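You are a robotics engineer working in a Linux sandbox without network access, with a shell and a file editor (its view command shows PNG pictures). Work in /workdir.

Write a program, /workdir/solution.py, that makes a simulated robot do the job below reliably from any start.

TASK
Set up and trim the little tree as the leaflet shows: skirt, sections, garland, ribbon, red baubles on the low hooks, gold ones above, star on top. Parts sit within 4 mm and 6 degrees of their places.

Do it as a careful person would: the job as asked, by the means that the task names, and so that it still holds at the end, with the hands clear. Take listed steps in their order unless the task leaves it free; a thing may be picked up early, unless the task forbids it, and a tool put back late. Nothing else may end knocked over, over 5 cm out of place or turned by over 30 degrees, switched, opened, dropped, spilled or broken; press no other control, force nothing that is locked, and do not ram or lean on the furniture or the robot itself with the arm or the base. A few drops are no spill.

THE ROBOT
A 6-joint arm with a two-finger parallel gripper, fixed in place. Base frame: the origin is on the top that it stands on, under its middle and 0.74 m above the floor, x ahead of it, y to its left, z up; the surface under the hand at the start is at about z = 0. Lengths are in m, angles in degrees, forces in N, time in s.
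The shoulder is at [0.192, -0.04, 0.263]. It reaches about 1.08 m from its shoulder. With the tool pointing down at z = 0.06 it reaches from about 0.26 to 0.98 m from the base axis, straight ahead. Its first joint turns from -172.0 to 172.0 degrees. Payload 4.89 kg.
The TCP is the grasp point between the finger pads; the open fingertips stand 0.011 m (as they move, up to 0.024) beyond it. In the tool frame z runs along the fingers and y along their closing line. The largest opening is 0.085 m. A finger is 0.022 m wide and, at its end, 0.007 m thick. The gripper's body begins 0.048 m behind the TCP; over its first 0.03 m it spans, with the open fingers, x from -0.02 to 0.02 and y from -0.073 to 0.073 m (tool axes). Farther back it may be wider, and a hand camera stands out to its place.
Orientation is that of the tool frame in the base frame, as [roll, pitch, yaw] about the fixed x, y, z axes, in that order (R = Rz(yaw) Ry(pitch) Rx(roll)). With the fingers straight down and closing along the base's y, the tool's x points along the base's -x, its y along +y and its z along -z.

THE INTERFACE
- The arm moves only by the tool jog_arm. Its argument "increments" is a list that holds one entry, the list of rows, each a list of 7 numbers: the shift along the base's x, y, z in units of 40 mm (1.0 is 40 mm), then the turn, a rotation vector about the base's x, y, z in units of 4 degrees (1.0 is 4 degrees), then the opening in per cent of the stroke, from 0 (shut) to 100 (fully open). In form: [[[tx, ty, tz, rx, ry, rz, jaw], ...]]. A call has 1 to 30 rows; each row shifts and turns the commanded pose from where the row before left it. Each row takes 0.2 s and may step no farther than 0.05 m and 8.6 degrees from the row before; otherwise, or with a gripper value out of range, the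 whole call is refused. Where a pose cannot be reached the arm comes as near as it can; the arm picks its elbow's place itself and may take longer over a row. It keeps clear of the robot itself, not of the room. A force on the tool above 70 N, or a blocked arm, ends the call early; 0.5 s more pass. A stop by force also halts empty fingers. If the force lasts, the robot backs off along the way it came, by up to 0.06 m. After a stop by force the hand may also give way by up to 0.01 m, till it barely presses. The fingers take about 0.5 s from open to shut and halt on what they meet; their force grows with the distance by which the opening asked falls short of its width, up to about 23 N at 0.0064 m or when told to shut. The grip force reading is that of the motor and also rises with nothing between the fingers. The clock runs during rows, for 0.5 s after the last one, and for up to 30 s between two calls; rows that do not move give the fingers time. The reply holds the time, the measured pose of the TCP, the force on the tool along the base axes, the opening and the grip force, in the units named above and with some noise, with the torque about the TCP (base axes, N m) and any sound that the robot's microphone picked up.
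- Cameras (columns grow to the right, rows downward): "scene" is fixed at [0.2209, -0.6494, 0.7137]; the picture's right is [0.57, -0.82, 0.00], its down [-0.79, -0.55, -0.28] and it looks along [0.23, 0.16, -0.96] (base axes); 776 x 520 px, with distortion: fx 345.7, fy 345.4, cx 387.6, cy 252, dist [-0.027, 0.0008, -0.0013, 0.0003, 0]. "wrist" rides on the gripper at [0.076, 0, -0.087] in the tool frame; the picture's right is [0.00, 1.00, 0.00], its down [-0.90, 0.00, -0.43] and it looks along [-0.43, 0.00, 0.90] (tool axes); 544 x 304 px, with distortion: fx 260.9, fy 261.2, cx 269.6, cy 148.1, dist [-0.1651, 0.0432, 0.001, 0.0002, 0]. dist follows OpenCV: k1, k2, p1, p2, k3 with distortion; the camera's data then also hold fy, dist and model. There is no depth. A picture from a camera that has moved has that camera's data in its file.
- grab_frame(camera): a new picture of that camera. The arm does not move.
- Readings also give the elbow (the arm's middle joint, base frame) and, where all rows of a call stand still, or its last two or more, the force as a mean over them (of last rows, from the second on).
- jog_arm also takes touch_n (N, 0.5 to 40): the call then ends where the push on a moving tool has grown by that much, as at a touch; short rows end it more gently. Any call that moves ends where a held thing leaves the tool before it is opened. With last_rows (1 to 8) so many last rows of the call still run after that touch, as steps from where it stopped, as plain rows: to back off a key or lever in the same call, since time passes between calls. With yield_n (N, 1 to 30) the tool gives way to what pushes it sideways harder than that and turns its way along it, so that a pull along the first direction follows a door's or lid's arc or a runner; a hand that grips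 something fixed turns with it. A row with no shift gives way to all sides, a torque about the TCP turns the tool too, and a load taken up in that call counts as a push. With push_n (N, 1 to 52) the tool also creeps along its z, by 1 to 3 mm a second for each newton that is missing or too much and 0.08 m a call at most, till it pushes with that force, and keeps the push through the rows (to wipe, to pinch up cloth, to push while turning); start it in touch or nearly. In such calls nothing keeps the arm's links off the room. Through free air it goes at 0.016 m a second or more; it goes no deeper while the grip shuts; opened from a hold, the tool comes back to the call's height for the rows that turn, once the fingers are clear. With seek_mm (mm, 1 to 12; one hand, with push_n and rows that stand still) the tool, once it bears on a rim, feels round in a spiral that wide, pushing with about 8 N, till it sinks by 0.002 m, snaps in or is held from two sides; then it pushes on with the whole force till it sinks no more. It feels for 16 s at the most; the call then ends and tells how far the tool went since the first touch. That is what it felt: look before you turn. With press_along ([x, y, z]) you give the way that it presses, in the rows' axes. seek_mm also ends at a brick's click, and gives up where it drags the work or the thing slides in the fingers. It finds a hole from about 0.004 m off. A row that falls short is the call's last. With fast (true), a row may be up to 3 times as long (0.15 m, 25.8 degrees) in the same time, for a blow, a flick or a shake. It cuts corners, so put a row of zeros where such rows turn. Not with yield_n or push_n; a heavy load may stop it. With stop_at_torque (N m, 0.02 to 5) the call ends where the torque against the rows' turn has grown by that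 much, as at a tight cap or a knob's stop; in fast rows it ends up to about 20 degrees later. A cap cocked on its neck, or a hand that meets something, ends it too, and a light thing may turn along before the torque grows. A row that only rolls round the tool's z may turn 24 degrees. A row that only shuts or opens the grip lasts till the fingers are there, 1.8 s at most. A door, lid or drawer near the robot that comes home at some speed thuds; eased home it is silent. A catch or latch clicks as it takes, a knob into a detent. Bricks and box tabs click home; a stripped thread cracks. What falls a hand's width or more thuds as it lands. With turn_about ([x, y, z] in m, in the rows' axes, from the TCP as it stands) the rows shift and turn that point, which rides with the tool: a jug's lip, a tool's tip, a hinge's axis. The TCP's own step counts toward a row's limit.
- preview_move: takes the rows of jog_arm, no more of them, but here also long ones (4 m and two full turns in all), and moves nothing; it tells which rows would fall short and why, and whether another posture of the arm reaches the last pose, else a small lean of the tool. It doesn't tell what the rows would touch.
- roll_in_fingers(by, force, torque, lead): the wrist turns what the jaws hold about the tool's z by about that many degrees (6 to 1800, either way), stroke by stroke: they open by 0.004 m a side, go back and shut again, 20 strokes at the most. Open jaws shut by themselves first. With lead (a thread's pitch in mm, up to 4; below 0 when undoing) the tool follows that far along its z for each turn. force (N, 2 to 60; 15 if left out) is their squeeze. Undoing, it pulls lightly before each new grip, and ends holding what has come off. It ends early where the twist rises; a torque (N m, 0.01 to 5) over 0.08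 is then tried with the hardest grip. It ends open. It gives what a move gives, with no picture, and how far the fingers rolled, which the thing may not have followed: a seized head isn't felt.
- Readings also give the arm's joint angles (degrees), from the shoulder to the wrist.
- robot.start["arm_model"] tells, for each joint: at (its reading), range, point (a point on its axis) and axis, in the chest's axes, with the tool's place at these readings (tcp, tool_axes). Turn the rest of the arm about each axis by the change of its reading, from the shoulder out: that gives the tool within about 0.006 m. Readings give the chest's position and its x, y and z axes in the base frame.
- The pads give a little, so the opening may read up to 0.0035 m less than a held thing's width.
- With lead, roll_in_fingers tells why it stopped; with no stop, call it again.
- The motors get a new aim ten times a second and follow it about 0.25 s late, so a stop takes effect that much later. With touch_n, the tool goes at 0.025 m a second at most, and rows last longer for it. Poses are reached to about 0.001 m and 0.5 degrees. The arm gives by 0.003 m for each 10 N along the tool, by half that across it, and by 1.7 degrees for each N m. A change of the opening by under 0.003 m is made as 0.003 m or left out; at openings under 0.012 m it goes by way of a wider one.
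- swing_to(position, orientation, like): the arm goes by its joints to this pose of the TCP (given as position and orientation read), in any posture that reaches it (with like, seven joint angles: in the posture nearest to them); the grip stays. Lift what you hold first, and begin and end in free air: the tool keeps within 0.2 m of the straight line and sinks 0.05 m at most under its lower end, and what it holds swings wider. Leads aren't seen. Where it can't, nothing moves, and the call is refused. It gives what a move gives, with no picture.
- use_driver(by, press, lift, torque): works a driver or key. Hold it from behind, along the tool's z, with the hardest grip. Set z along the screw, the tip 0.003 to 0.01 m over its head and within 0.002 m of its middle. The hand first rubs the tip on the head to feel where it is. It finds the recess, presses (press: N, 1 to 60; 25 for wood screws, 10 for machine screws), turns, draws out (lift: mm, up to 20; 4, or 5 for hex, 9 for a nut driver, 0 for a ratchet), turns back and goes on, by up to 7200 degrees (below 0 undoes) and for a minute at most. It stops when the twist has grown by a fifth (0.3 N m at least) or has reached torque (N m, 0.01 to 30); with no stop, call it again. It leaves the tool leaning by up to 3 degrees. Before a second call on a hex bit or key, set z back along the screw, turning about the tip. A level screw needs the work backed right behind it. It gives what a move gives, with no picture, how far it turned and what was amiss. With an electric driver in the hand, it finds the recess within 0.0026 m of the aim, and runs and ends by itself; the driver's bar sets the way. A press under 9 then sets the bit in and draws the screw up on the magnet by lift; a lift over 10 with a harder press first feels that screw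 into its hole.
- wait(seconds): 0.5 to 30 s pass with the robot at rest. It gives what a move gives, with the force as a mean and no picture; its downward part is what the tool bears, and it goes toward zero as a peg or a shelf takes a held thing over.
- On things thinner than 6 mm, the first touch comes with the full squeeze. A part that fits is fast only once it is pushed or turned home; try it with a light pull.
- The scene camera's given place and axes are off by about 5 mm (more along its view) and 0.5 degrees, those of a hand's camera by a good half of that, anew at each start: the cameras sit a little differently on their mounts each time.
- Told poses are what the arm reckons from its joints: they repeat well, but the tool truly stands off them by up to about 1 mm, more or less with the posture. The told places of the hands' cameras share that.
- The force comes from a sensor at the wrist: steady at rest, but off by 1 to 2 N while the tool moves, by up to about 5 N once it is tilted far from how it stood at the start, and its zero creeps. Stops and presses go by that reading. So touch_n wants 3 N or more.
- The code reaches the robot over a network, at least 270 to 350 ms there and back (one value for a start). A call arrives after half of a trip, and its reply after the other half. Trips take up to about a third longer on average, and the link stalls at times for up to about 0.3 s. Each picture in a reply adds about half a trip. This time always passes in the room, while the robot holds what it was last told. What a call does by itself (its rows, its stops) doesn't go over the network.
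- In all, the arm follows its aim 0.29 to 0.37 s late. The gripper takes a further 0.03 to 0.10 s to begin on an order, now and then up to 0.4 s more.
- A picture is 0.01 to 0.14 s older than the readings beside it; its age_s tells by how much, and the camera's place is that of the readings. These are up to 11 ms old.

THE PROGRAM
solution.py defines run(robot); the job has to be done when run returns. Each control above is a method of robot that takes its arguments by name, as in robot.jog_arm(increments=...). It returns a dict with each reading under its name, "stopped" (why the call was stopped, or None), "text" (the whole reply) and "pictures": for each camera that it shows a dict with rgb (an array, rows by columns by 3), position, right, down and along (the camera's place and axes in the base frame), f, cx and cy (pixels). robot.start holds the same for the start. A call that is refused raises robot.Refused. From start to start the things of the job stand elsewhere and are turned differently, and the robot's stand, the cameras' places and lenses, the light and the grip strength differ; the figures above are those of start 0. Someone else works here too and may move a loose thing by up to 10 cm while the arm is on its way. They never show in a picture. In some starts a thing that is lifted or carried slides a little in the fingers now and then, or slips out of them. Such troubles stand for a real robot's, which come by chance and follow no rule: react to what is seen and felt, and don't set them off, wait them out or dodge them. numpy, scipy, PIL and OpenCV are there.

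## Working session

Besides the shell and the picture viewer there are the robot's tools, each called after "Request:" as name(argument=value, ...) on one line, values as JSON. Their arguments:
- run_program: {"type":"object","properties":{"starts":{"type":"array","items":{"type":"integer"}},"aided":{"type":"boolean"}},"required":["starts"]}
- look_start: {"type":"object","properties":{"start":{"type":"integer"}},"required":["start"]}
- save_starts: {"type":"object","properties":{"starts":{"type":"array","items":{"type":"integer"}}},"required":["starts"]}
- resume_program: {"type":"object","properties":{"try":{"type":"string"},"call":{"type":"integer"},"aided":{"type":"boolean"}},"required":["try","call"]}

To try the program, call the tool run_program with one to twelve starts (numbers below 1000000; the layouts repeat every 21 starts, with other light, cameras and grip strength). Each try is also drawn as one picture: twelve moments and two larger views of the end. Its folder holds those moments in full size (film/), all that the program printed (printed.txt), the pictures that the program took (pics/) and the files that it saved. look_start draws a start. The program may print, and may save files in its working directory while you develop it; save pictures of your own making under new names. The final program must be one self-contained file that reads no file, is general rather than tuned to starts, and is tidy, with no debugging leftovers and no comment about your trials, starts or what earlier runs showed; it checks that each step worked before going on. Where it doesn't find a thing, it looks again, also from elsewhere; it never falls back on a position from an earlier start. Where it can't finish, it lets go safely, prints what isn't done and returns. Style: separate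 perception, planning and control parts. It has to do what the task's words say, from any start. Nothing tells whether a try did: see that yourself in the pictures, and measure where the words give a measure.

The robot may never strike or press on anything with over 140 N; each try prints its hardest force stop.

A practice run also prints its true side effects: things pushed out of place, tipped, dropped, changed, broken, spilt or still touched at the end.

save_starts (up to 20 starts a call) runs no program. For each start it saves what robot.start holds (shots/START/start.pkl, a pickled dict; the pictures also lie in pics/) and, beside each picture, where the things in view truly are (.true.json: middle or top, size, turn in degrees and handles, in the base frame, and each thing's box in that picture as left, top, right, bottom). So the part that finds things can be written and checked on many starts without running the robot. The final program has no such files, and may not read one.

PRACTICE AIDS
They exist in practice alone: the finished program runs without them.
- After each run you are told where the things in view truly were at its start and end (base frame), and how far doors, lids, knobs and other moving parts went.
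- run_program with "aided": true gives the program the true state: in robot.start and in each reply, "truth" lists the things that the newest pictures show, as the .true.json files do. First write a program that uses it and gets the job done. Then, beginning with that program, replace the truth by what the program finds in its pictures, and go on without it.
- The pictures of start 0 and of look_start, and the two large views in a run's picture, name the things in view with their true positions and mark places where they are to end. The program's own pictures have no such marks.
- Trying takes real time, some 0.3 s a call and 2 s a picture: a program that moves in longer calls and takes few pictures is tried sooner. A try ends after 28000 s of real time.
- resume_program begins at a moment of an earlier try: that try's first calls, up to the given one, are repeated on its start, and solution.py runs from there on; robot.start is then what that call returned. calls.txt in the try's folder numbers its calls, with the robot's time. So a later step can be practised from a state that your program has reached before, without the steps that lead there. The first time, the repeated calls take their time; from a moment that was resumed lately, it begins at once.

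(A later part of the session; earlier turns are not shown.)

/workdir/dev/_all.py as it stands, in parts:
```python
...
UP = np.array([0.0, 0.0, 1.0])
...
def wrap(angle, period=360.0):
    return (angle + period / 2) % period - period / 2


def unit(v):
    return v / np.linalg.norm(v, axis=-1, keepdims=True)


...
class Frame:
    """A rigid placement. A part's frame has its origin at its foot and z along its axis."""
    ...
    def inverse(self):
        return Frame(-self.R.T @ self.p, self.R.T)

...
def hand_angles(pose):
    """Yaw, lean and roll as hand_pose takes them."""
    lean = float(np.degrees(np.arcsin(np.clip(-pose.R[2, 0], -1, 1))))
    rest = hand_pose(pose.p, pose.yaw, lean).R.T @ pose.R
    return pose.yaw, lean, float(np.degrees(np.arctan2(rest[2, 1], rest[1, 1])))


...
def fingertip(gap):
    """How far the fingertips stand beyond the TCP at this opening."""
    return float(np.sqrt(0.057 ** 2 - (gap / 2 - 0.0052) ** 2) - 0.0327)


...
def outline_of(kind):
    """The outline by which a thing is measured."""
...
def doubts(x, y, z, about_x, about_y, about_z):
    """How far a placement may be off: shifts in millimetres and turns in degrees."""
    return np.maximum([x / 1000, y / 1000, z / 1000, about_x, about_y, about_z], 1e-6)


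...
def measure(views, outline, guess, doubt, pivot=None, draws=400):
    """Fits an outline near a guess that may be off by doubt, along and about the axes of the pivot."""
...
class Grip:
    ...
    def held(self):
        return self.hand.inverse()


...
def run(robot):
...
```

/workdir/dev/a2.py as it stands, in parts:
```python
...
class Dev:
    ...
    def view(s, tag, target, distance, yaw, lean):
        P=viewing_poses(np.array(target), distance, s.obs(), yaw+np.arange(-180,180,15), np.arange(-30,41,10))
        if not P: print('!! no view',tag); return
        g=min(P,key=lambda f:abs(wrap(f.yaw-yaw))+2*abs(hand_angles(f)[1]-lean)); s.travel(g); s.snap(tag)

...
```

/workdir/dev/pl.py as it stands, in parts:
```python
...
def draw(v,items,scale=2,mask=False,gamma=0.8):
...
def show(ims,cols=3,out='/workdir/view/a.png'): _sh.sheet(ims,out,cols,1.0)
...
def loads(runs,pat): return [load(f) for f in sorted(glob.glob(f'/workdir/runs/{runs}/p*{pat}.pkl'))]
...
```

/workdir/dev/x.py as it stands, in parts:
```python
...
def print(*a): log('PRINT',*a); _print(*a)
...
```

View /workdir/view/a.png

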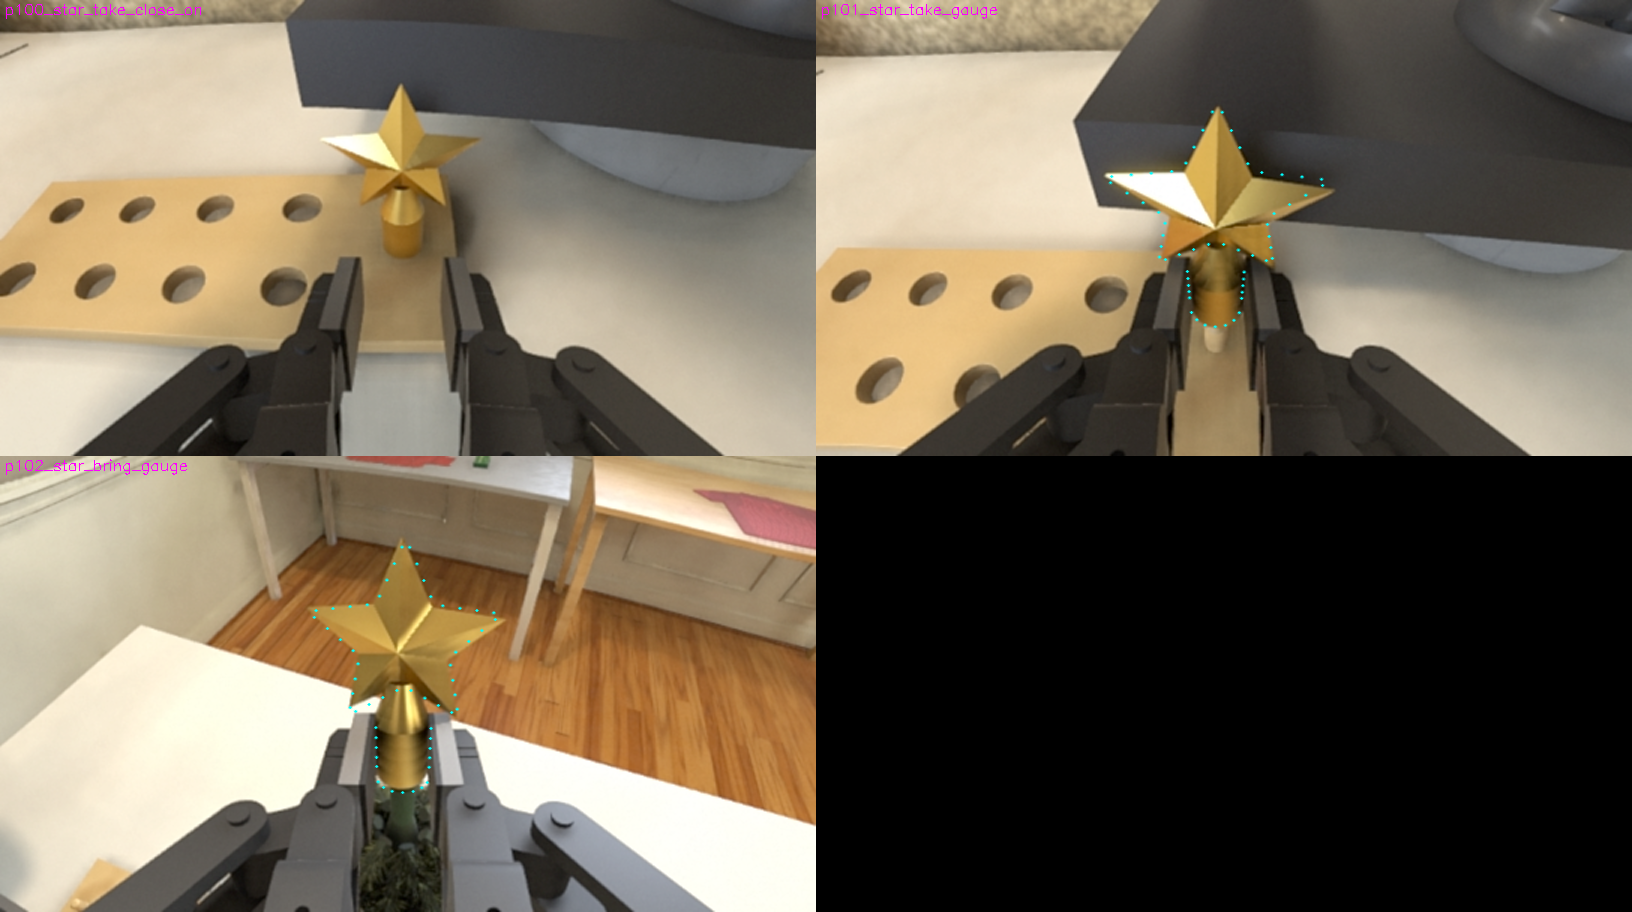

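```bash
cd /workdir; cat > /tmp/t.py <<'E'
exec(open('/workdir/dev/pl.py').read())
V=loads('0[23]*','_star_*_gauge')
print(len(V))
def mh(view,held,wider,spin_d):
    part, closing = view.hand @ held, view.hand.R[:, 1]
    across = unit(np.cross(closing, part.R[:, 2]))
    pivot = Frame(view.hand([0, 0, fingertip(view.gap) - 0.005]), np.column_stack([across, closing, np.cross(across, closing)]))
    return measure([view], outline_of('star'), part, doubts(1.5,0.5,1.5,0.7,3,spin_d) * [wider, 1, wider, 1, wider, 1], pivot, int(400 * wider ** 2))
for v in V:
    t=[t for t in v.truth if 'star' in t['name']]
    if not t: continue
    t=t[0]; s='%s %s %s t%2d'%(v.run[:11],v.name[10:14],np.round(hand_angles(v.held.inverse())).astype(int)[:2],t['tilt'])
    for w,sd in ((1,0.7),(1,3),(3,3),(6,3)):
        f=mh(v,v.held,w,sd); e=1000*(f.frame(0.039*UP)-t['centre'])
        s+=' | %4.1f/%2d e%4.1f y%3.0f t%2.0f'%(f.hits,f.sought,np.linalg.norm(e),wrap(f.frame.yaw-t['yaw'],180),f.frame.tilt)
    print(s,flush=True)
E
timeout 560 python3 /tmp/t.py
```

```text
70
023_start24 take [  0 -45] t 0 |  6.5/42 e 0.7 y -0 t 0 |  6.6/42 e 0.8 y -0 t 0 |  8.5/34 e 1.7 y  1 t 8 | 14.4/31 e14.3 y -1 t21
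023_start24 brin [  0 -45] t 0 |  7.7/42 e 1.1 y -1 t 1 |  8.0/38 e 1.0 y -1 t 0 | 10.7/37 e 2.6 y -2 t19 |  9.1/33 e 4.0 y -2 t20
023_start25 take [-168   15] t 1 | 13.4/43 e 0.9 y -1 t 0 | 12.8/43 e 0.9 y -0 t 0 | 13.1/43 e 0.9 y -0 t 1 | 13.1/43 e 0.9 y -0 t 1
023_start25 brin [-168   15] t 0 |  9.8/42 e 0.8 y -0 t 0 |  8.7/45 e 0.8 y  0 t 2 | 10.1/43 e 1.9 y -0 t 1 | 10.2/43 e 2.3 y -1 t 2
023_start28 take [ 90 -68] t 0 | 22.5/37 e 0.9 y  0 t 0 | 21.6/37 e 1.0 y  0 t 0 | 22.1/38 e 1.7 y -0 t 1 | 21.5/37 e 2.1 y  0 t 1
023_start28 brin [ 90 -68] t 0 | 13.8/36 e 2.2 y  1 t 2 | 13.9/36 e 2.2 y  1 t 2 | 13.1/36 e 2.5 y  1 t 4 | 13.1/36 e 3.6 y  0 t 4
023_start28 brin [ 91 -70] t17 |  5.2/36 e10.5 y  4 t 1 |  5.2/36 e10.7 y  4 t 2 | 22.0/43 e 4.9 y  0 t13 | 22.8/43 e 4.8 y  0 t14
023_start29 take [-20  55] t 0 | 14.5/50 e 1.4 y -1 t 1 | 17.0/53 e 1.6 y  0 t 1 | 16.5/53 e 1.4 y -2 t 5 | 17.1/56 e 1.5 y  1 t 8
023_start29 brin [-20  56] t 1 | 17.6/51 e 2.8 y -1 t 3 | 14.9/49 e 2.3 y -2 t 2 | 22.0/57 e 4.4 y -2 t 7 | 21.3/57 e 5.9 y -1 t 9
023_start31 take [ 12 -30] t 0 |  3.2/31 e 2.2 y  1 t 2 |  4.5/34 e 1.7 y  0 t 2 |  4.4/31 e 1.1 y  0 t 3 |  6.4/30 e 5.1 y  0 t10
023_start31 brin [ 12 -30] t 1 |  3.3/26 e 1.4 y  2 t 2 |  3.5/26 e 1.5 y  2 t 2 |  5.4/34 e 3.6 y  3 t 4 |  5.9/41 e 9.1 y -0 t 2
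023_start32 take [  0 -15] t 1 |  4.5/30 e 2.0 y -0 t 1 |  4.6/31 e 1.9 y -1 t 1 |  5.3/30 e 2.4 y -0 t 0 |  5.9/30 e 7.7 y -1 t 8
023_start32 brin [  0 -14] t 1 |  9.6/32 e 0.6 y  0 t 1 | 11.3/31 e 3.6 y  1 t 5 | 10.5/30 e 2.3 y -1 t 2 |  9.9/29 e 3.6 y -1 t 1
023_start33 take [-20  55] t 1 | 15.4/48 e 1.6 y  1 t 1 | 18.1/49 e 2.2 y  2 t 1 | 18.2/49 e 1.0 y  2 t 1 | 18.2/51 e 2.6 y  2 t 3
023_start33 brin [-20  56] t 1 | 20.0/49 e 1.5 y -0 t 0 | 19.4/49 e 1.3 y -1 t 0 | 21.7/55 e 2.2 y -1 t 5 | 22.3/57 e 2.9 y -1 t 6
023_start36 take [ 12 -65] t 1 | 10.1/33 e 1.8 y -2 t 5 | 11.8/35 e 1.3 y -1 t 4 | 10.1/34 e 2.2 y -1 t 5 | 13.9/35 e 8.2 y  1 t 6
023_start36 brin [ 13 -61] t 4 |  5.1/34 e 1.3 y -2 t 3 |  6.1/35 e 2.1 y  0 t 1 |  6.7/35 e 5.4 y -0 t 4 |  5.7/34 e 1.3 y -1 t 4
024_start19 take [-12 -65] t 1 |  5.4/34 e 0.6 y -1 t 1 |  6.6/36 e 0.9 y -4 t 0 |  8.4/36 e 4.4 y -4 t 1 |  9.8/36 e 8.0 y -3 t 4
024_start19 brin [-12 -66] t 1 | 11.5/33 e 1.9 y -1 t 2 |  9.0/35 e 1.1 y -2 t 1 |  9.9/35 e 2.9 y -3 t 2 | 11.9/49 e18.3 y  1 t29
024_start22 take [  0 -30] t 0 |  3.1/29 e 0.3 y -2 t 2 |  3.3/30 e 0.3 y -4 t 2 |  8.4/42 e 8.3 y -0 t 3 |  4.3/40 e10.8 y -4 t 3
024_start22 brin [  0 -30] t 1 |  3.4/32 e 2.3 y -1 t 1 |  4.6/28 e 2.0 y  2 t 1 |  3.7/34 e 8.2 y -1 t 7 |  7.9/50 e12.0 y -4 t10
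024_start27 take [  0 -15] t 0 |  3.2/31 e 0.2 y -0 t 0 |  4.7/32 e 1.2 y -2 t 2 |  5.0/32 e 1.4 y -2 t 0 |  4.9/32 e 3.5 y -0 t 2
024_start27 brin [  0 -15] t 0 |  8.8/31 e 1.8 y  0 t 1 |  8.6/33 e 2.1 y  1 t 2 |  8.6/32 e 2.1 y  1 t 2 |  8.6/32 e 2.2 y  1 t 1
024_start28 take [ 90 -68] t 0 | 20.7/37 e 0.6 y  0 t 1 | 22.3/37 e 0.9 y -1 t 1 | 21.3/37 e 1.7 y -1 t 1 | 21.2/37 e 1.9 y -1 t 1
024_start28 brin [ 90 -69] t 1 | 12.7/36 e 1.2 y  0 t 2 | 12.4/36 e 1.2 y -0 t 2 | 12.6/36 e 2.9 y -0 t 1 | 11.8/35 e 5.4 y -0 t 3
025_start19 take [  0 -45] t 1 |  6.3/39 e 0.5 y  2 t 2 |  6.8/38 e 1.0 y -1 t 2 |  7.6/35 e 2.3 y -1 t10 | 15.1/34 e 9.2 y  0 t21
025_start19 brin [  0 -47] t 1 |  4.2/37 e 0.6 y  8 t 0 |  9.4/39 e 1.6 y  1 t 1 |  7.7/35 e 2.9 y  5 t 3 |  9.9/34 e 5.7 y  3 t17
025_start26 take [  0 -30] t 1 |  5.0/24 e 1.4 y -2 t 0 |  5.9/24 e 1.9 y -1 t 0 |  6.2/24 e 3.1 y -1 t 1 |  6.7/29 e 3.8 y -1 t 6
025_start26 brin [  0 -30] t 0 |  3.7/37 e 3.1 y -5 t 1 |  7.8/35 e 3.2 y -5 t 1 |  8.0/26 e 5.8 y -1 t 1 | 13.3/42 e 4.3 y -4 t29
025_start27 take [  0 -15] t 1 |  3.9/32 e 1.1 y -1 t 1 |  4.5/32 e 1.7 y -2 t 1 |  4.7/32 e 1.4 y -2 t 4 |  5.5/32 e 2.6 y -1 t 8
025_start27 brin [  0 -15] t 0 |  7.8/31 e 0.8 y -1 t 1 |  7.7/30 e 0.8 y -0 t 1 |  7.5/31 e 1.5 y  0 t 4 |  9.0/28 e 4.3 y -0 t 2
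025_start7 take [ 90 -68] t 0 | 21.5/38 e 1.3 y  1 t 1 | 23.4/38 e 1.3 y  0 t 1 | 22.9/38 e 1.6 y  0 t 2 | 22.9/38 e 1.6 y  0 t 2
025_start7 brin [ 93 -67] t 1 |  7.7/37 e 1.9 y  1 t 1 |  6.3/37 e 1.7 y  0 t 1 | 10.6/37 e 3.1 y  0 t 4 | 11.8/37 e 4.2 y  0 t 4
029_start30 take [ 90 -68] t 1 | 18.0/38 e 1.0 y -1 t 0 | 21.7/38 e 2.4 y -4 t 2 | 20.2/38 e 1.0 y -1 t 0 | 20.2/38 e 0.8 y -1 t 0
029_start38 take [  0 -15] t 0 |  4.9/31 e 1.4 y  2 t 1 |  6.5/32 e 1.3 y  0 t 1 |  6.5/30 e 1.7 y  0 t 0 |  6.3/30 e 2.7 y  0 t 2
029_start38 take [90 80] t95 | 11.5/19 e 2.0 y  1 t95 | 11.5/19 e 2.0 y  1 t95 | 11.5/19 e 2.2 y  1 t95 | 11.5/19 e 2.2 y  1 t95
029_start38 brin [86 81] t 1 |  9.8/18 e 1.9 y -8 t 1 | 10.5/18 e 1.8 y -7 t 1 | 10.6/18 e 1.9 y -7 t 1 | 10.6/18 e 1.9 y -7 t 1
032_start39 take [180  30] t 1 |  7.5/35 e 0.3 y  1 t 0 |  8.6/35 e 0.4 y  2 t 1 | 12.6/40 e 5.5 y -4 t10 |  9.8/37 e 7.6 y -3 t17
032_start40 take [ 90 -68] t 0 | 14.0/39 e 0.8 y  2 t 1 | 14.2/38 e 1.0 y -0 t 1 | 17.6/38 e 2.5 y -1 t 1 | 19.0/38 e 4.0 y -1 t 1
032_start40 take [90 68] t95 |  9.0/18 e 2.0 y -1 t96 |  9.4/19 e 2.0 y -1 t96 |  9.0/17 e 2.2 y -1 t99 |  9.8/17 e 1.6 y -1 t101
032_start40 brin [90 69] t 2 |  7.2/18 e 0.6 y  1 t 1 |  7.2/18 e 0.6 y  1 t 1 |  7.2/18 e 0.3 y  1 t 1 |  7.6/18 e 1.2 y  1 t 2
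032_start42 take [180  30] t 0 |  7.9/35 e 1.4 y -2 t 1 | 11.9/39 e 1.4 y -6 t 1 | 16.6/45 e 5.9 y -9 t 1 | 12.4/35 e 5.3 y -7 t10
032_start42 take [180  15] t 0 |  6.8/31 e 0.4 y  0 t 1 |  8.4/35 e 0.8 y -3 t 1 |  9.3/35 e 5.0 y -3 t 5 |  9.0/37 e 8.8 y -1 t22
032_start42 brin [-180   15] t 1 |  4.3/31 e 1.0 y  1 t 0 |  5.4/39 e 0.7 y  5 t 0 |  7.1/35 e 6.0 y  6 t 6 |  6.0/39 e12.3 y  4 t11
033_start43 take [  0 -30] t 0 |  6.7/25 e 1.8 y  0 t 2 |  7.7/25 e 2.0 y  0 t 1 |  6.2/26 e 1.3 y  0 t 2 |  7.4/27 e 2.6 y  0 t 2
033_start43 brin [  0 -32] t 1 |  3.5/25 e 1.2 y -0 t 1 |  5.9/31 e 1.8 y  2 t 1 |  5.8/24 e 6.0 y -0 t 1 | 15.1/46 e14.3 y -2 t 1
033_start46 take [180  15] t 0 |  8.9/35 e 1.3 y  0 t 0 |  9.4/39 e 1.6 y -4 t 1 | 12.8/35 e 6.1 y -0 t 5 | 13.9/37 e12.4 y -4 t10
033_start46 brin [180  15] t 1 |  4.7/35 e 1.7 y  0 t 0 |  7.6/39 e 2.2 y  7 t 1 |  7.8/38 e 5.7 y  4 t 3 | 10.0/36 e13.5 y  2 t10
033_start48 take [  0 -15] t 0 |  3.1/30 e 1.7 y -1 t 1 |  3.1/30 e 0.6 y -1 t 1 |  3.0/31 e 1.8 y  1 t 1 |  3.3/27 e 5.1 y -1 t 2
033_start48 brin [  0 -15] t 0 |  8.7/29 e 1.8 y -1 t 4 | 11.3/31 e 1.8 y -3 t 4 | 10.9/31 e 1.8 y -3 t 5 |  7.9/30 e 2.9 y  1 t 3
033_start49 take [ 90 -68] t 0 | 18.4/39 e 1.7 y  2 t 1 | 18.8/39 e 1.6 y  1 t 1 | 19.4/39 e 1.8 y  1 t 1 | 19.4/39 e 1.8 y  1 t 1
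033_start49 brin [ 91 -67] t 1 |  9.1/37 e 3.0 y  1 t 1 |  9.3/37 e 2.7 y -1 t 2 | 11.6/37 e 4.5 y -1 t 6 | 11.8/37 e 6.2 y -1 t 6
033_start51 take [ 90 -68] t 0 | 17.2/37 e 1.0 y  4 t 1 | 18.9/37 e 2.2 y  0 t 2 | 18.8/37 e 2.9 y  1 t 2 | 17.9/37 e 1.1 y  2 t 1
033_start51 brin [ 92 -68] t 1 | 16.0/37 e 1.0 y  3 t 2 | 20.3/38 e 1.6 y -1 t 3 | 21.3/38 e 4.2 y -1 t 4 | 20.4/38 e 4.5 y -1 t 4
033_start61 take [ 90 -68] t 0 | 18.8/39 e 1.4 y -0 t 0 | 19.5/39 e 1.5 y  0 t 1 | 19.2/39 e 1.7 y  0 t 0 | 19.2/39 e 1.9 y  0 t 0
033_start61 brin [ 90 -68] t 1 | 12.3/37 e 0.6 y -0 t 2 | 11.0/38 e 0.4 y  1 t 2 | 11.8/39 e 1.1 y  0 t 1 | 12.1/39 e 2.0 y  1 t 4
038_start40 take [ 90 -68] t 0 | 15.1/39 e 1.4 y -1 t 0 | 15.1/39 e 1.4 y -1 t 0 | 17.6/39 e 3.0 y -2 t 1 | 17.4/39 e 4.2 y -2 t 1
038_start40 brin [ 90 -67] t 1 | 15.7/39 e 1.0 y -0 t 1 | 16.9/39 e 1.0 y  1 t 1 | 16.5/39 e 1.8 y  1 t 3 | 16.6/39 e 2.1 y  1 t 3
038_start43 take [180  30] t 0 |  9.8/35 e 3.2 y -0 t 0 | 17.1/48 e 3.4 y -7 t 1 | 17.1/48 e 4.3 y -7 t 2 | 14.7/43 e10.3 y -5 t11
038_start43 brin [180  30] t 1 | 10.1/39 e 2.8 y -0 t 1 | 10.3/35 e 2.1 y  1 t 0 | 16.9/48 e 5.0 y  7 t 3 | 14.4/44 e 7.1 y  6 t 6
038_start51 take [ 90 -68] t 0 | 14.5/36 e 0.3 y  5 t 1 | 16.5/37 e 0.7 y  2 t 1 | 16.6/37 e 0.5 y  2 t 1 | 16.6/37 e 0.5 y  2 t 1
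038_start51 brin [ 93 -68] t19 |  5.6/36 e10.4 y  8 t 3 |  5.4/37 e10.5 y  8 t 2 |  9.6/39 e 5.0 y  6 t18 | 10.5/39 e 4.1 y  9 t26
038_start51 take [-90 -80] t95 | 22.1/39 e 3.0 y -1 t95 | 22.2/39 e 3.0 y -1 t95 | 20.4/39 e 2.4 y -1 t95 | 20.4/39 e 2.2 y -1 t95
038_start51 brin [-88 -80] t 1 | 19.7/39 e 2.5 y  2 t 0 | 19.5/39 e 2.2 y  1 t 0 | 21.5/39 e 1.1 y  1 t 1 | 20.2/39 e 1.0 y  1 t 1
038_start55 take [-20  55] t 1 | 19.6/51 e 3.2 y  1 t 3 | 18.4/47 e 0.9 y  2 t 1 | 22.2/55 e 2.9 y  1 t 9 | 21.4/52 e 6.1 y  0 t 1
038_start55 brin [-20  58] t 2 | 18.9/49 e 3.2 y  0 t 1 | 17.7/50 e 3.1 y -0 t 2 | 20.1/47 e 3.7 y -1 t 0 | 17.3/55 e 1.8 y  1 t 5
038_start56 take [180  15] t 0 |  7.8/31 e 0.3 y  2 t 0 |  8.6/31 e 0.4 y  1 t 0 | 10.7/31 e 6.2 y -1 t 5 | 13.5/35 e 8.8 y -2 t 7
038_start56 brin [180  15] t 0 |  5.1/35 e 1.3 y  3 t 0 |  5.8/35 e 1.4 y  2 t 0 | 11.2/39 e10.1 y -2 t 9 | 10.4/31 e12.9 y  0 t10
038_start61 take [ 90 -68] t 0 | 17.9/39 e 1.4 y  0 t 1 | 19.5/39 e 1.4 y -0 t 1 | 18.7/39 e 1.4 y -1 t 1 | 18.8/39 e 1.6 y -1 t 1
038_start61 brin [ 91 -68] t 1 | 11.4/37 e 0.8 y  1 t 2 | 11.7/39 e 0.6 y  2 t 2 | 12.0/38 e 0.7 y  2 t 3 | 11.5/37 e 1.6 y  1 t 2
```

```bash
cd /workdir; cat > /tmp/t.py <<'E'
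exec(open('/workdir/dev/pl.py').read())
ims=[]
for run in ('023_start24','023_start29','024_start22','032_start42','033_start43','038_start56','025_start26','024_start19','033_start48','023_start28'):
  for v in loads(run,'_star_*_gauge')[-2:]:
    im=draw(v,[(outline_of('star'),v.hand@v.held)],1.5); im=im[:400,250:560].copy(); cv2.putText(im,run+' '+v.name[10:14]+str(np.round(hand_angles(v.held.inverse())).astype(int)[:2]),(4,14),0,0.5,(255,0,255),1); ims.append(im)
show(ims,6)
E
python3 /tmp/t.py
```

```text
(no output)
```

View /workdir/view/a.png

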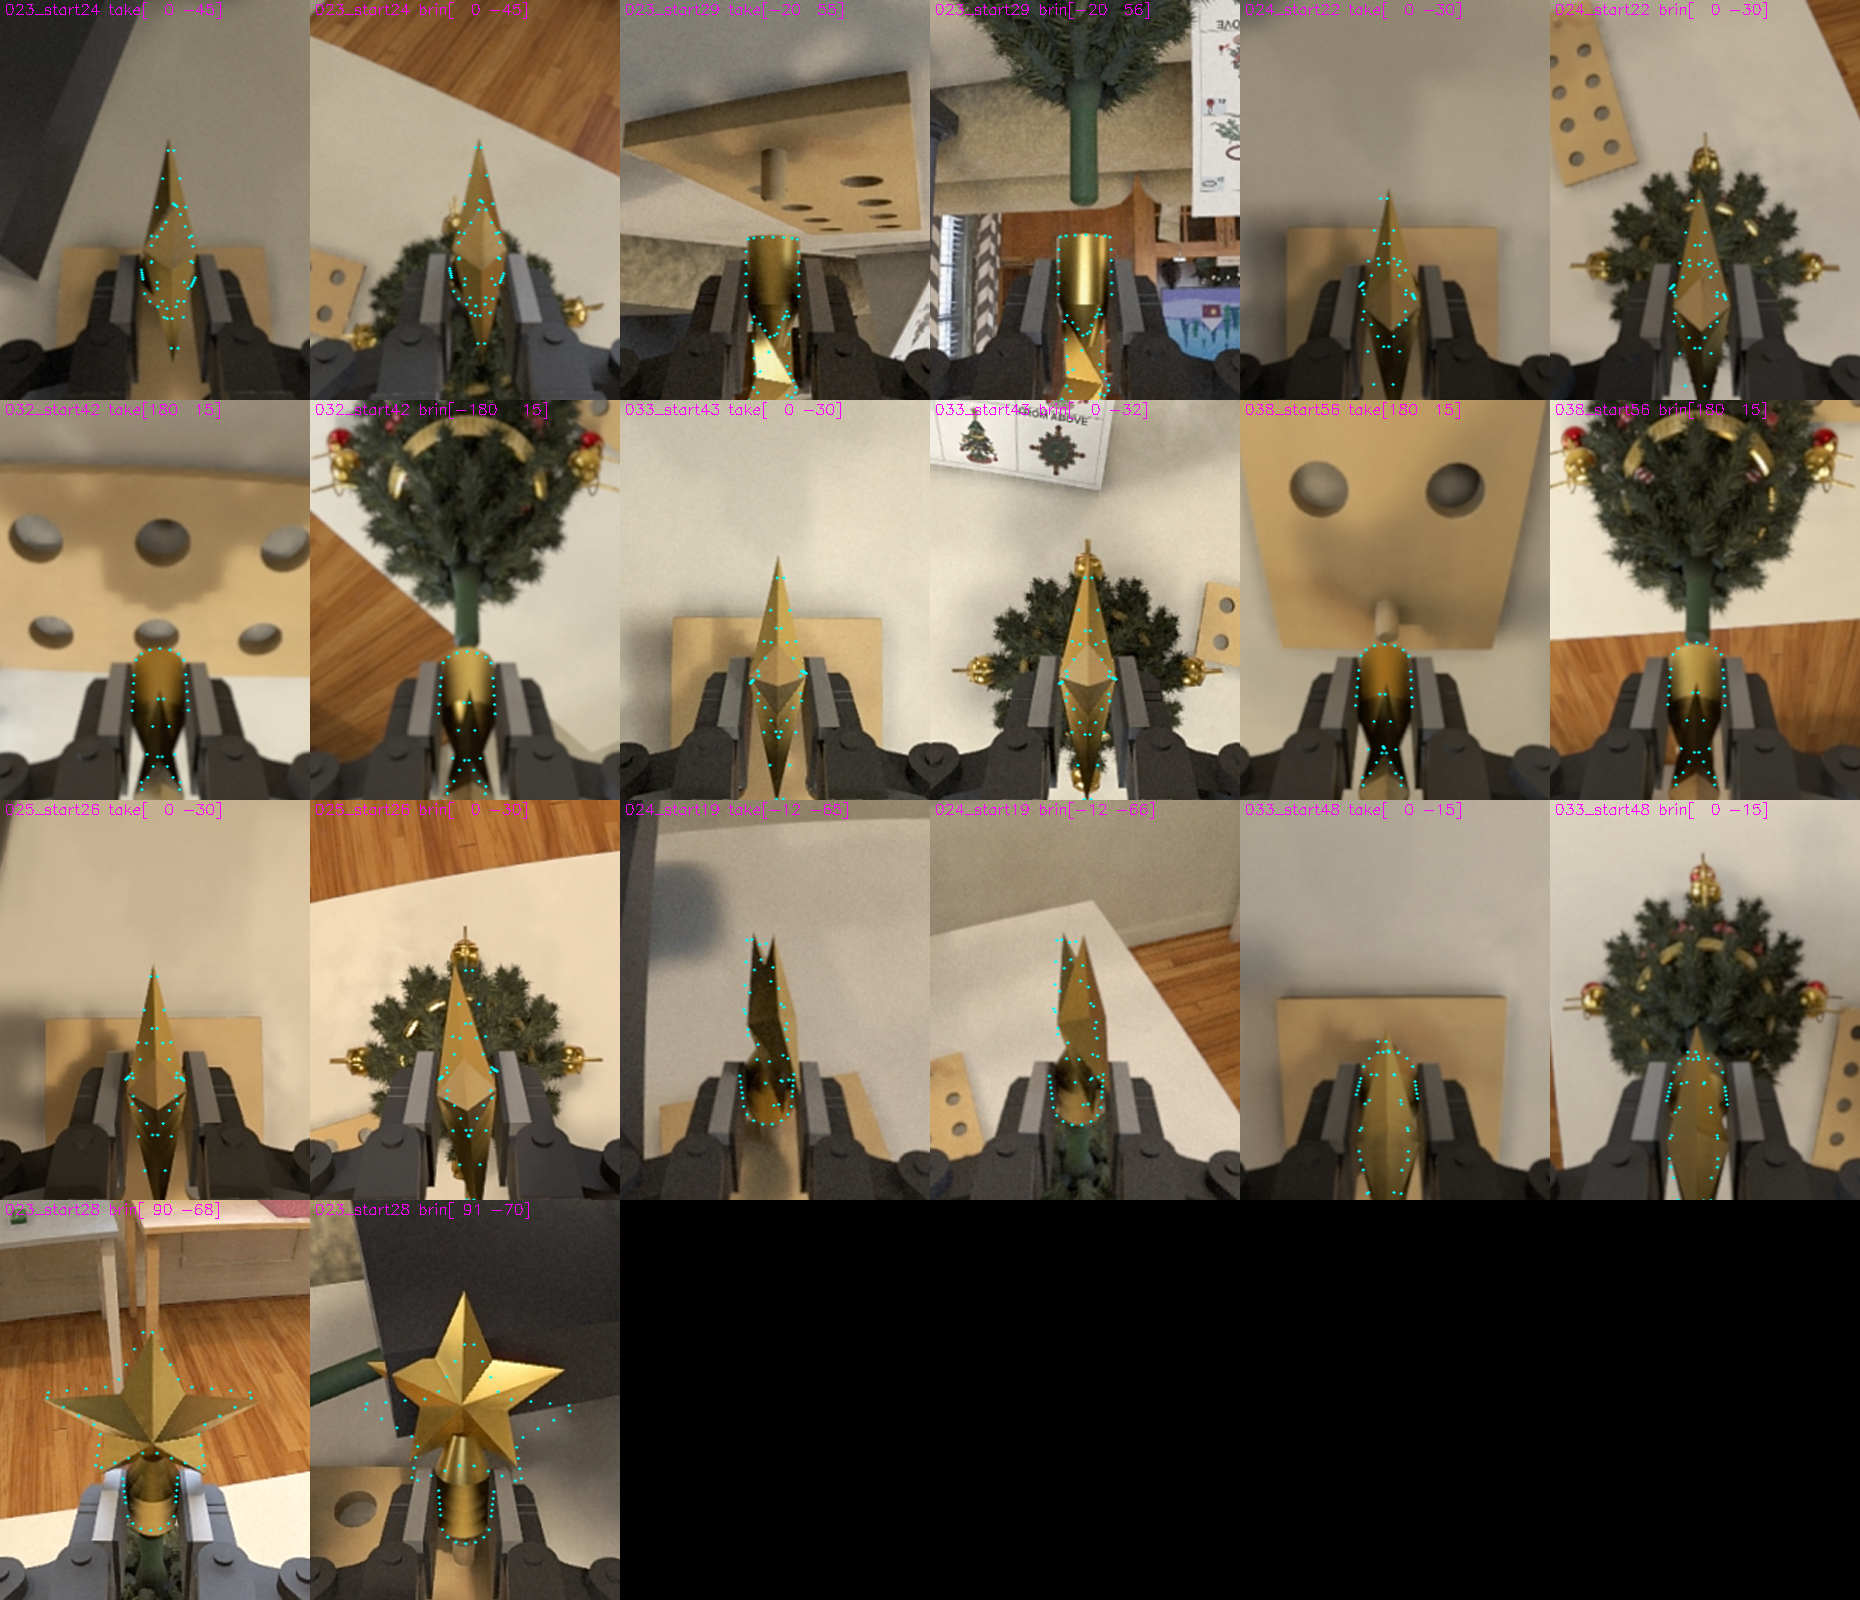

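```bash
cd /workdir; grep -n -B12 "no way to carry" runs/038_start56/log.txt | cut -c1-160; grep -n -B12 -A12 "MOVED p075_red_bring_gauge large" runs/038_start56/log.txt | cut -c1-160;  grep -n -B7 "no way to carry" runs/038_start43/log.txt | cut -c1-160
```

```text
171-  # p056_red_fit_hang t 512.4 hand [ 0.116 -0.581  0.172] [ 39. -35.   0.]
172-     fix large OK 0.77/24 [ 0.2879 -0.5174  0.0701] yaw 9.0 tilt 0.0 err 1 -2 -0 y0 tilt 0/0 
173-  # p057_red_locate_sight t 517.0 hand [ 0.21  -0.338  0.153] [ 45. -20.   0.]
174-     fix tray OK 0.61/148 [ 0.2415 -0.3079 -0.    ] yaw 88.3 tilt 0.0  
175-   grip red bauble 2 [77. 26.  0.] world [165.  26.  -0.]
176-  # p058_red_take_close_on t 529.3 hand [ 0.239 -0.348  0.08 ] [165.  26.  -0.]
177-     fix red OK 0.67/65 [ 0.2639 -0.3548  0.0055] yaw 88.7 tilt 1.6 err 1 -2 -0 y1 tilt 2/0 
178-     jog {'touch_n': 5} t 532.1 [0.2495, -0.3511, 0.0567] left [-0.3  0.2 -0.2] F [-2.4, -0.7, 0.1] gap 0.0343 None
179-     jog {'touch_n': 5} t 535.8 [0.258, -0.3536, 0.0386] left [0.1 0.4 0.2] F [-1.9, -0.7, 0.0] gap 0.0343 None
180-     shut to 0.0281
181-  # p059_red_take_gauge t 539.9 hand [ 0.248 -0.351  0.07 ] [165.  28.   0.]
182-     fix red OK 0.56/47 [ 0.2541 -0.3544  0.0362] yaw 88.0 tilt 4.2 err 2 -1 -1 y1 tilt 4/4 change [-1.6 -0.9 -0.1] [ 0.8  3.7 -0.4]
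183:PRINT Trouble: there is no way to carry the red bauble 2.
217-     fix tray OK 0.54/168 [ 0.2417 -0.3077 -0.    ] yaw 88.1 tilt 0.0  
218-   grip red bauble 1 None
219-NOTE shift red bauble 1
220-   grip red bauble 1 [15. 33. 10.] world [103.  33.  10.]
221-  # p073_red_take_close_on t 674.3 hand [ 0.266 -0.367  0.076] [103.  32.  10.]
222-     fix red OK 0.41/65 [ 0.2616 -0.4002  0.0055] yaw 88.4 tilt 1.7 err 2 -1 -1 y0 tilt 2/0 
223-     jog {'touch_n': 5} t 677.1 [0.2652, -0.3815, 0.0546] left [ 0.3  0.  -0.2] F [-2.3, -0.8, -0.7] gap 0.0341 None
224-     jog {'touch_n': 5} t 680.8 [0.264, -0.3921, 0.0387] left [ 0.2 -0.5 -0.8] F [-0.7, 0.0, 1.9] gap 0.0343 None
225-     shut to 0.0281
226-  # p074_red_take_gauge t 684.9 hand [ 0.265 -0.379  0.067] [104.  32.  11.]
227-     fix red OK 0.49/52 [ 0.264  -0.3881  0.034 ] yaw 91.2 tilt 1.7 err 1 -1 0 y3 tilt 2/3 change [-1.3 -1.1 -0.4] [-3.2  0.3  2.7]
228-  # p075_red_bring_gauge t 689.7 hand [ 0.431 -0.278  0.064] [93. 32. 13.]
229:   !! MOVED p075_red_bring_gauge large tree section [  0.  -1.   0. -15.] 0
230-   !! MOVED p075_red_bring_gauge small tree section [  0.   0.   0. -14.] 0
231-   !! MOVED p075_red_bring_gauge middle tree section [  0.   0.   0. -14.] 0
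232-     fix red OK 0.73/49 [ 0.4272 -0.2868  0.0301] yaw 78.9 tilt 1.4 err 1 -3 -1 y3 tilt 1/2 change [-1.  -0.7 -0.8] [-1.2 -0.3 -0.2]
233-     jog {'touch_n': 4} t 697.7 [0.4308, -0.2767, 0.0326] left [-0.3  0.2 -5.1] F [-1.5, -0.3, 0.5] gap 0.0281 stopped in row 22: the force on the tool chan
234-== red t 702.1 cpu 98
235-  # p076_red_locate_sight t 704.7 hand [ 0.425 -0.266  0.104] [94. 20.  0.]
236-  # p077_red_locate_sight t 708.9 hand [ 0.442 -0.275  0.103] [33. 20. -0.]
237-  # p078_red_locate_sight t 714.7 hand [ 0.409 -0.277  0.104] [154.  20.   0.]
238-     fix ball OK 0.83/120 [ 0.4268 -0.2845  0.0001] yaw -0.0 tilt 0.0 err 1 -0 0 tilt 0/1 
239-     fix loop OK 0.50/75 [ 0.4268 -0.2844 -0.0006] yaw 75.7 tilt 0.4 err 1 -1 -1 tilt 0/1 
240-  # p079_red_fit_hang t 720.7 hand [ 0.263 -0.37   0.192] [99. 15.  0.]
241-     fix large OK 0.50/36 [ 0.2876 -0.516   0.07  ] yaw -5.9 tilt 0.0 err 1 -0 -1 y0 tilt 0/0 
178-  # p057_red_take_gauge t 519.0 hand [ 0.279 -0.286  0.066] [-2. 35.  0.]
179-     fix red OK 0.78/49 [ 0.2681 -0.2884  0.0338] yaw 89.9 tilt 4.5 err -2 -1 -1 y2 tilt 5/5 change [-2.3  2.1  0.1] [-0.3  4.3  1.4]
180-  # p058_red_bring_gauge t 531.2 hand [ 0.21  -0.374  0.074] [130.  33.  -0.]
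181-     fix red OK 0.39/44 [ 0.2187 -0.3785  0.0408] yaw -138.9 tilt 9.1 err 2 -2 -2 y2 tilt 9/6 change [-1.  -0.1 -0.3] [-1.9  4.4 -0.2]
182-     !! preview refused [ 0.211 -0.371  0.074]
183-     !! preview refused [ 0.211 -0.371  0.074]
184-     !! preview refused [ 0.211 -0.371  0.074]
185:PRINT Trouble: there is no way to carry the red bauble 2.
```

```bash
cd /workdir; awk '/NOTE shift/{f=1} f' runs/038_start55/log.txt | grep -v "jog\|shut" | head -75 | cut -c1-150
```

```text
NOTE shift red bauble 1
   grip red bauble 1 [108.  -0.   0.] world [180.  -0.   0.]
  # p062_red_take_close_on t 606.0 hand [ 0.194 -0.349  0.085] [-180.    0.   -0.]
     fix red OK 0.82/65 [ 0.1946 -0.3482  0.0056] yaw 72.2 tilt 1.1 err -1 -0 -0 y0 tilt 1/0 
  # p063_red_take_gauge t 616.9 hand [ 0.193 -0.348  0.073] [-180.    1.    0.]
     fix red OK 0.77/43 [ 0.1951 -0.3483  0.039 ] yaw 71.9 tilt 2.1 err -1 1 -1 y-1 tilt 2/2 change [ 0.2 -1.5 -0.5] [-0.4  1.6 -0.4]
  # p064_red_bring_gauge t 620.8 hand [ 0.22  -0.261  0.071] [138.  -0.  -2.]
     fix red OK 0.80/45 [ 0.2219 -0.2618  0.0361] yaw 30.4 tilt 0.3 err 0 0 -1 y-1 tilt 0/1 change [-0.1 -0.7 -0.5] [ 0.2 -0.   0.3]
== red t 633.5 cpu 78
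  # p065_red_locate_sight t 637.7 hand [ 0.204 -0.267  0.11 ] [-162.   20.    0.]
  # p066_red_locate_sight t 645.5 hand [ 0.236 -0.246  0.11 ] [48. 20. -0.]
  # p067_red_locate_sight t 655.8 hand [ 0.218 -0.28   0.11 ] [-102.   20.    0.]
     fix ball OK 0.83/120 [ 0.2223 -0.2607  0.0057] yaw 0.0 tilt 0.0 err -3 -1 -0 tilt 0/5 
     fix loop OK 0.26/75 [ 0.2316 -0.2507  0.023 ] yaw 31.8 tilt 103.8 err -12 -11 -18 tilt 104/5 
  # p068_red_fit_hang t 664.4 hand [ 0.14  -0.448  0.191] [160.  15.  -0.]
     fix large OK 0.66/45 [ 0.2794 -0.4969  0.0698] yaw 70.3 tilt 0.0 err -2 0 -1 y0 tilt 0/0 
   grip red bauble 1 None
NOTE shift red bauble 1
   grip red bauble 1 [ -9. -55.  -5.] world [-137.   48.  -12.]
  # p069_red_take_close_on t 681.6 hand [ 0.2   -0.301  0.065] [-137.   49.  -12.]
     fix red OK 0.58/65 [ 0.2317 -0.2504  0.023 ] yaw 31.9 tilt 103.8 err -12 -11 -18 y2 tilt 104/5 
  # p070_red_take_gauge t 692.6 hand [ 0.207 -0.288  0.061] [-137.   48.  -12.]
     fix red OK 0.49/50 [ 0.2221 -0.2664  0.0473] yaw 34.8 tilt 105.5 err -11 -11 -18 y5 tilt 106/5 change [ 1.  -0.7 -0.4] [-0.1  1.8 -0.3]
  # p071_red_bring_gauge t 698.3 hand [ 0.256 -0.211  0.058] [-160.  -57.   -3.]
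     fix red OK 0.50/52 [ 0.2365 -0.2163  0.0352] yaw -149.2 tilt 3.7 err -13 -6 18 y-40 tilt 4/109 change [-0.  -0.7 -1.4] [-3.4  1.9  0.8]
== red t 709.6 cpu 90
  # p072_red_locate_sight t 714.1 hand [ 0.218 -0.227  0.122] [-151.   20.    0.]
  # p073_red_locate_sight t 718.5 hand [ 0.235 -0.237  0.121] [-91.  20.   0.]
  # p074_red_locate_sight t 732.7 hand [ 0.251 -0.228  0.121] [-31.  20.  -0.]
     fix ball OK 0.94/120 [ 0.2365 -0.2172  0.0056] yaw 0.0 tilt 0.0 err -14 -5 14 tilt 0/89 
     fix loop OK 0.56/75 [ 0.2228 -0.2225  0.0193] yaw -66.3 tilt 88.8 err -2 -0 -0 tilt 89/89 
  # p075_red_fit_hang t 744.2 hand [ 0.14  -0.448  0.192] [160.  15.  -0.]
     fix large OK 0.71/44 [ 0.2793 -0.4969  0.0698] yaw 70.3 tilt 0.0 err -2 0 -1 y0 tilt 0/0 
   grip red bauble 1 None
NOTE shift red bauble 1
   grip red bauble 1 [-159.   32.   -7.] world [-165.  -57.    0.]
  # p076_red_take_close_on t 757.9 hand [ 0.286 -0.203  0.058] [-165.  -57.    0.]
     fix red OK 0.77/65 [ 0.2232 -0.2225  0.0175] yaw -60.8 tilt 86.3 err -2 -0 -1 y5 tilt 86/89 
  # p077_red_take_gauge t 768.8 hand [ 0.269 -0.208  0.057] [-165.  -54.    1.]
     fix red OK 0.81/52 [ 0.2423 -0.2175  0.0404] yaw -64.3 tilt 87.9 err -2 -0 -2 y2 tilt 88/89 change [ 0.8  0.5 -0.5] [-0.6  1.4 -2.4]
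  # p078_red_bring_gauge t 774.1 hand [ 0.215 -0.275  0.065] [-126.   33.   -7.]
     fix red OK 0.86/50 [ 0.2213 -0.2614  0.0366] yaw 29.8 tilt 0.5 err -0 2 -0 y-0 tilt 1/1 change [-1.1 -0.1  0.4] [-0.3  0.6 -0.3]
== red t 786.4 cpu 98
  # p079_red_locate_sight t 789.0 hand [ 0.211 -0.276  0.115] [-126.   20.   -0.]
  # p080_red_locate_sight t 802.4 hand [ 0.237 -0.272  0.115] [-36.  20.   0.]
  # p081_red_locate_sight t 806.5 hand [ 0.24  -0.253  0.114] [24. 20.  0.]
     fix ball OK 0.88/120 [ 0.2226 -0.2609  0.0057] yaw 0.0 tilt 0.0 err -1 -4 1 tilt 0/13 
     fix loop OK 0.40/55 [ 0.2219 -0.2636  0.0057] yaw 35.6 tilt 11.8 err -1 -1 0 tilt 12/13 
  # p082_red_fit_hang t 815.8 hand [ 0.14  -0.447  0.191] [160.  15.  -0.]
     fix large OK 0.65/44 [ 0.2792 -0.4969  0.07  ] yaw 70.4 tilt 0.0 err -2 0 -0 y0 tilt 0/0 
     !! preview refused [ 0.12  -0.453  0.065]
   grip red bauble 1 None
NOTE shift red bauble 1
   grip red bauble 1 [ 63. -24.  -4.] world [ 97. -13.   0.]
  # p083_red_take_close_on t 857.3 hand [ 0.224 -0.271  0.083] [ 98. -13.   0.]
     fix red OK 0.69/65 [ 0.2226 -0.264   0.0056] yaw 34.3 tilt 13.2 err -1 -1 -0 y-1 tilt 13/13 
  # p084_red_take_gauge t 868.7 hand [ 0.222 -0.266  0.073] [ 97. -11.  -1.]
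     fix red OK 0.80/41 [ 0.221  -0.2697  0.0384] yaw 34.5 tilt 14.5 err -0 -1 -2 y-2 tilt 14/14 change [-1.1  0.7 -0.9] [2.3 3.6 0.6]
  # p085_red_bring_gauge t 872.2 hand [ 0.236 -0.222  0.07 ] [124. -23.  -9.]
     fix red OK 0.82/40 [ 0.2368 -0.218   0.0362] yaw 60.3 tilt 0.6 err 1 -1 -4 y-1 tilt 1/0 change [-0.6 -1.   0. ] [ 0.2 -0.6  0.5]
== red t 885.2 cpu 132
  # p086_red_locate_sight t 890.3 hand [ 0.219 -0.228  0.109] [-147.   20.    0.]
  # p087_red_locate_sight t 901.5 hand [ 0.256 -0.221  0.109] [-12.  20.  -0.]
  # p088_red_locate_sight t 908.2 hand [ 0.242 -0.229  0.111] [123.  -0.   0.]
     fix ball OK 0.85/120 [ 0.2365 -0.2171  0.0057] yaw 0.0 tilt 0.0 err -2 -0 1 tilt 0/6 
     fix loop OK 0.70/61 [ 0.2353 -0.2169  0.0054] yaw -114.9 tilt 5.5 err -1 0 0 tilt 6/6 
  # p089_red_fit_hang t 915.4 hand [ 0.139 -0.447  0.191] [160.  15.  -0.]
     fix large OK 0.71/44 [ 0.2792 -0.4969  0.07  ] yaw 70.3 tilt 0.0 err -2 0 -0 y0 tilt 0/0 
   grip red bauble 1 [-79. -21.  -1.] world [165. -26.  -0.]
  # p090_red_take_close_on t 936.6 hand [ 0.26  -0.223  0.079] [165. -26.   0.]
     fix red OK 0.68/65 [ 0.2353 -0.2167  0.0051] yaw -114.3 tilt 5.4 err -1 -0 0 y-1 tilt 5/6 
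  # p091_red_take_gauge t 947.5 hand [ 0.252 -0.222  0.07 ] [166. -26.  -1.]
     fix red OK 0.88/43 [ 0.2454 -0.2203  0.0354] yaw -113.6 tilt 6.6 err -0 -0 -2 y-1 tilt 7/7 change [ 0.8 -0.3 -0.9] [ 0.3 -2.9  0.2]
  # p092_red_bring_gauge t 965.6 hand [ 0.133 -0.443  0.075] [ -9. -21.  -3.]
     fix red OK 0.87/40 [ 0.135  -0.4448  0.0399] yaw 71.0 tilt 2.0 err -1 -1 -3 y-0 tilt 2/2 change [-0.9  1.4 -0.3] [-0.1 -0.4  0.6]
```

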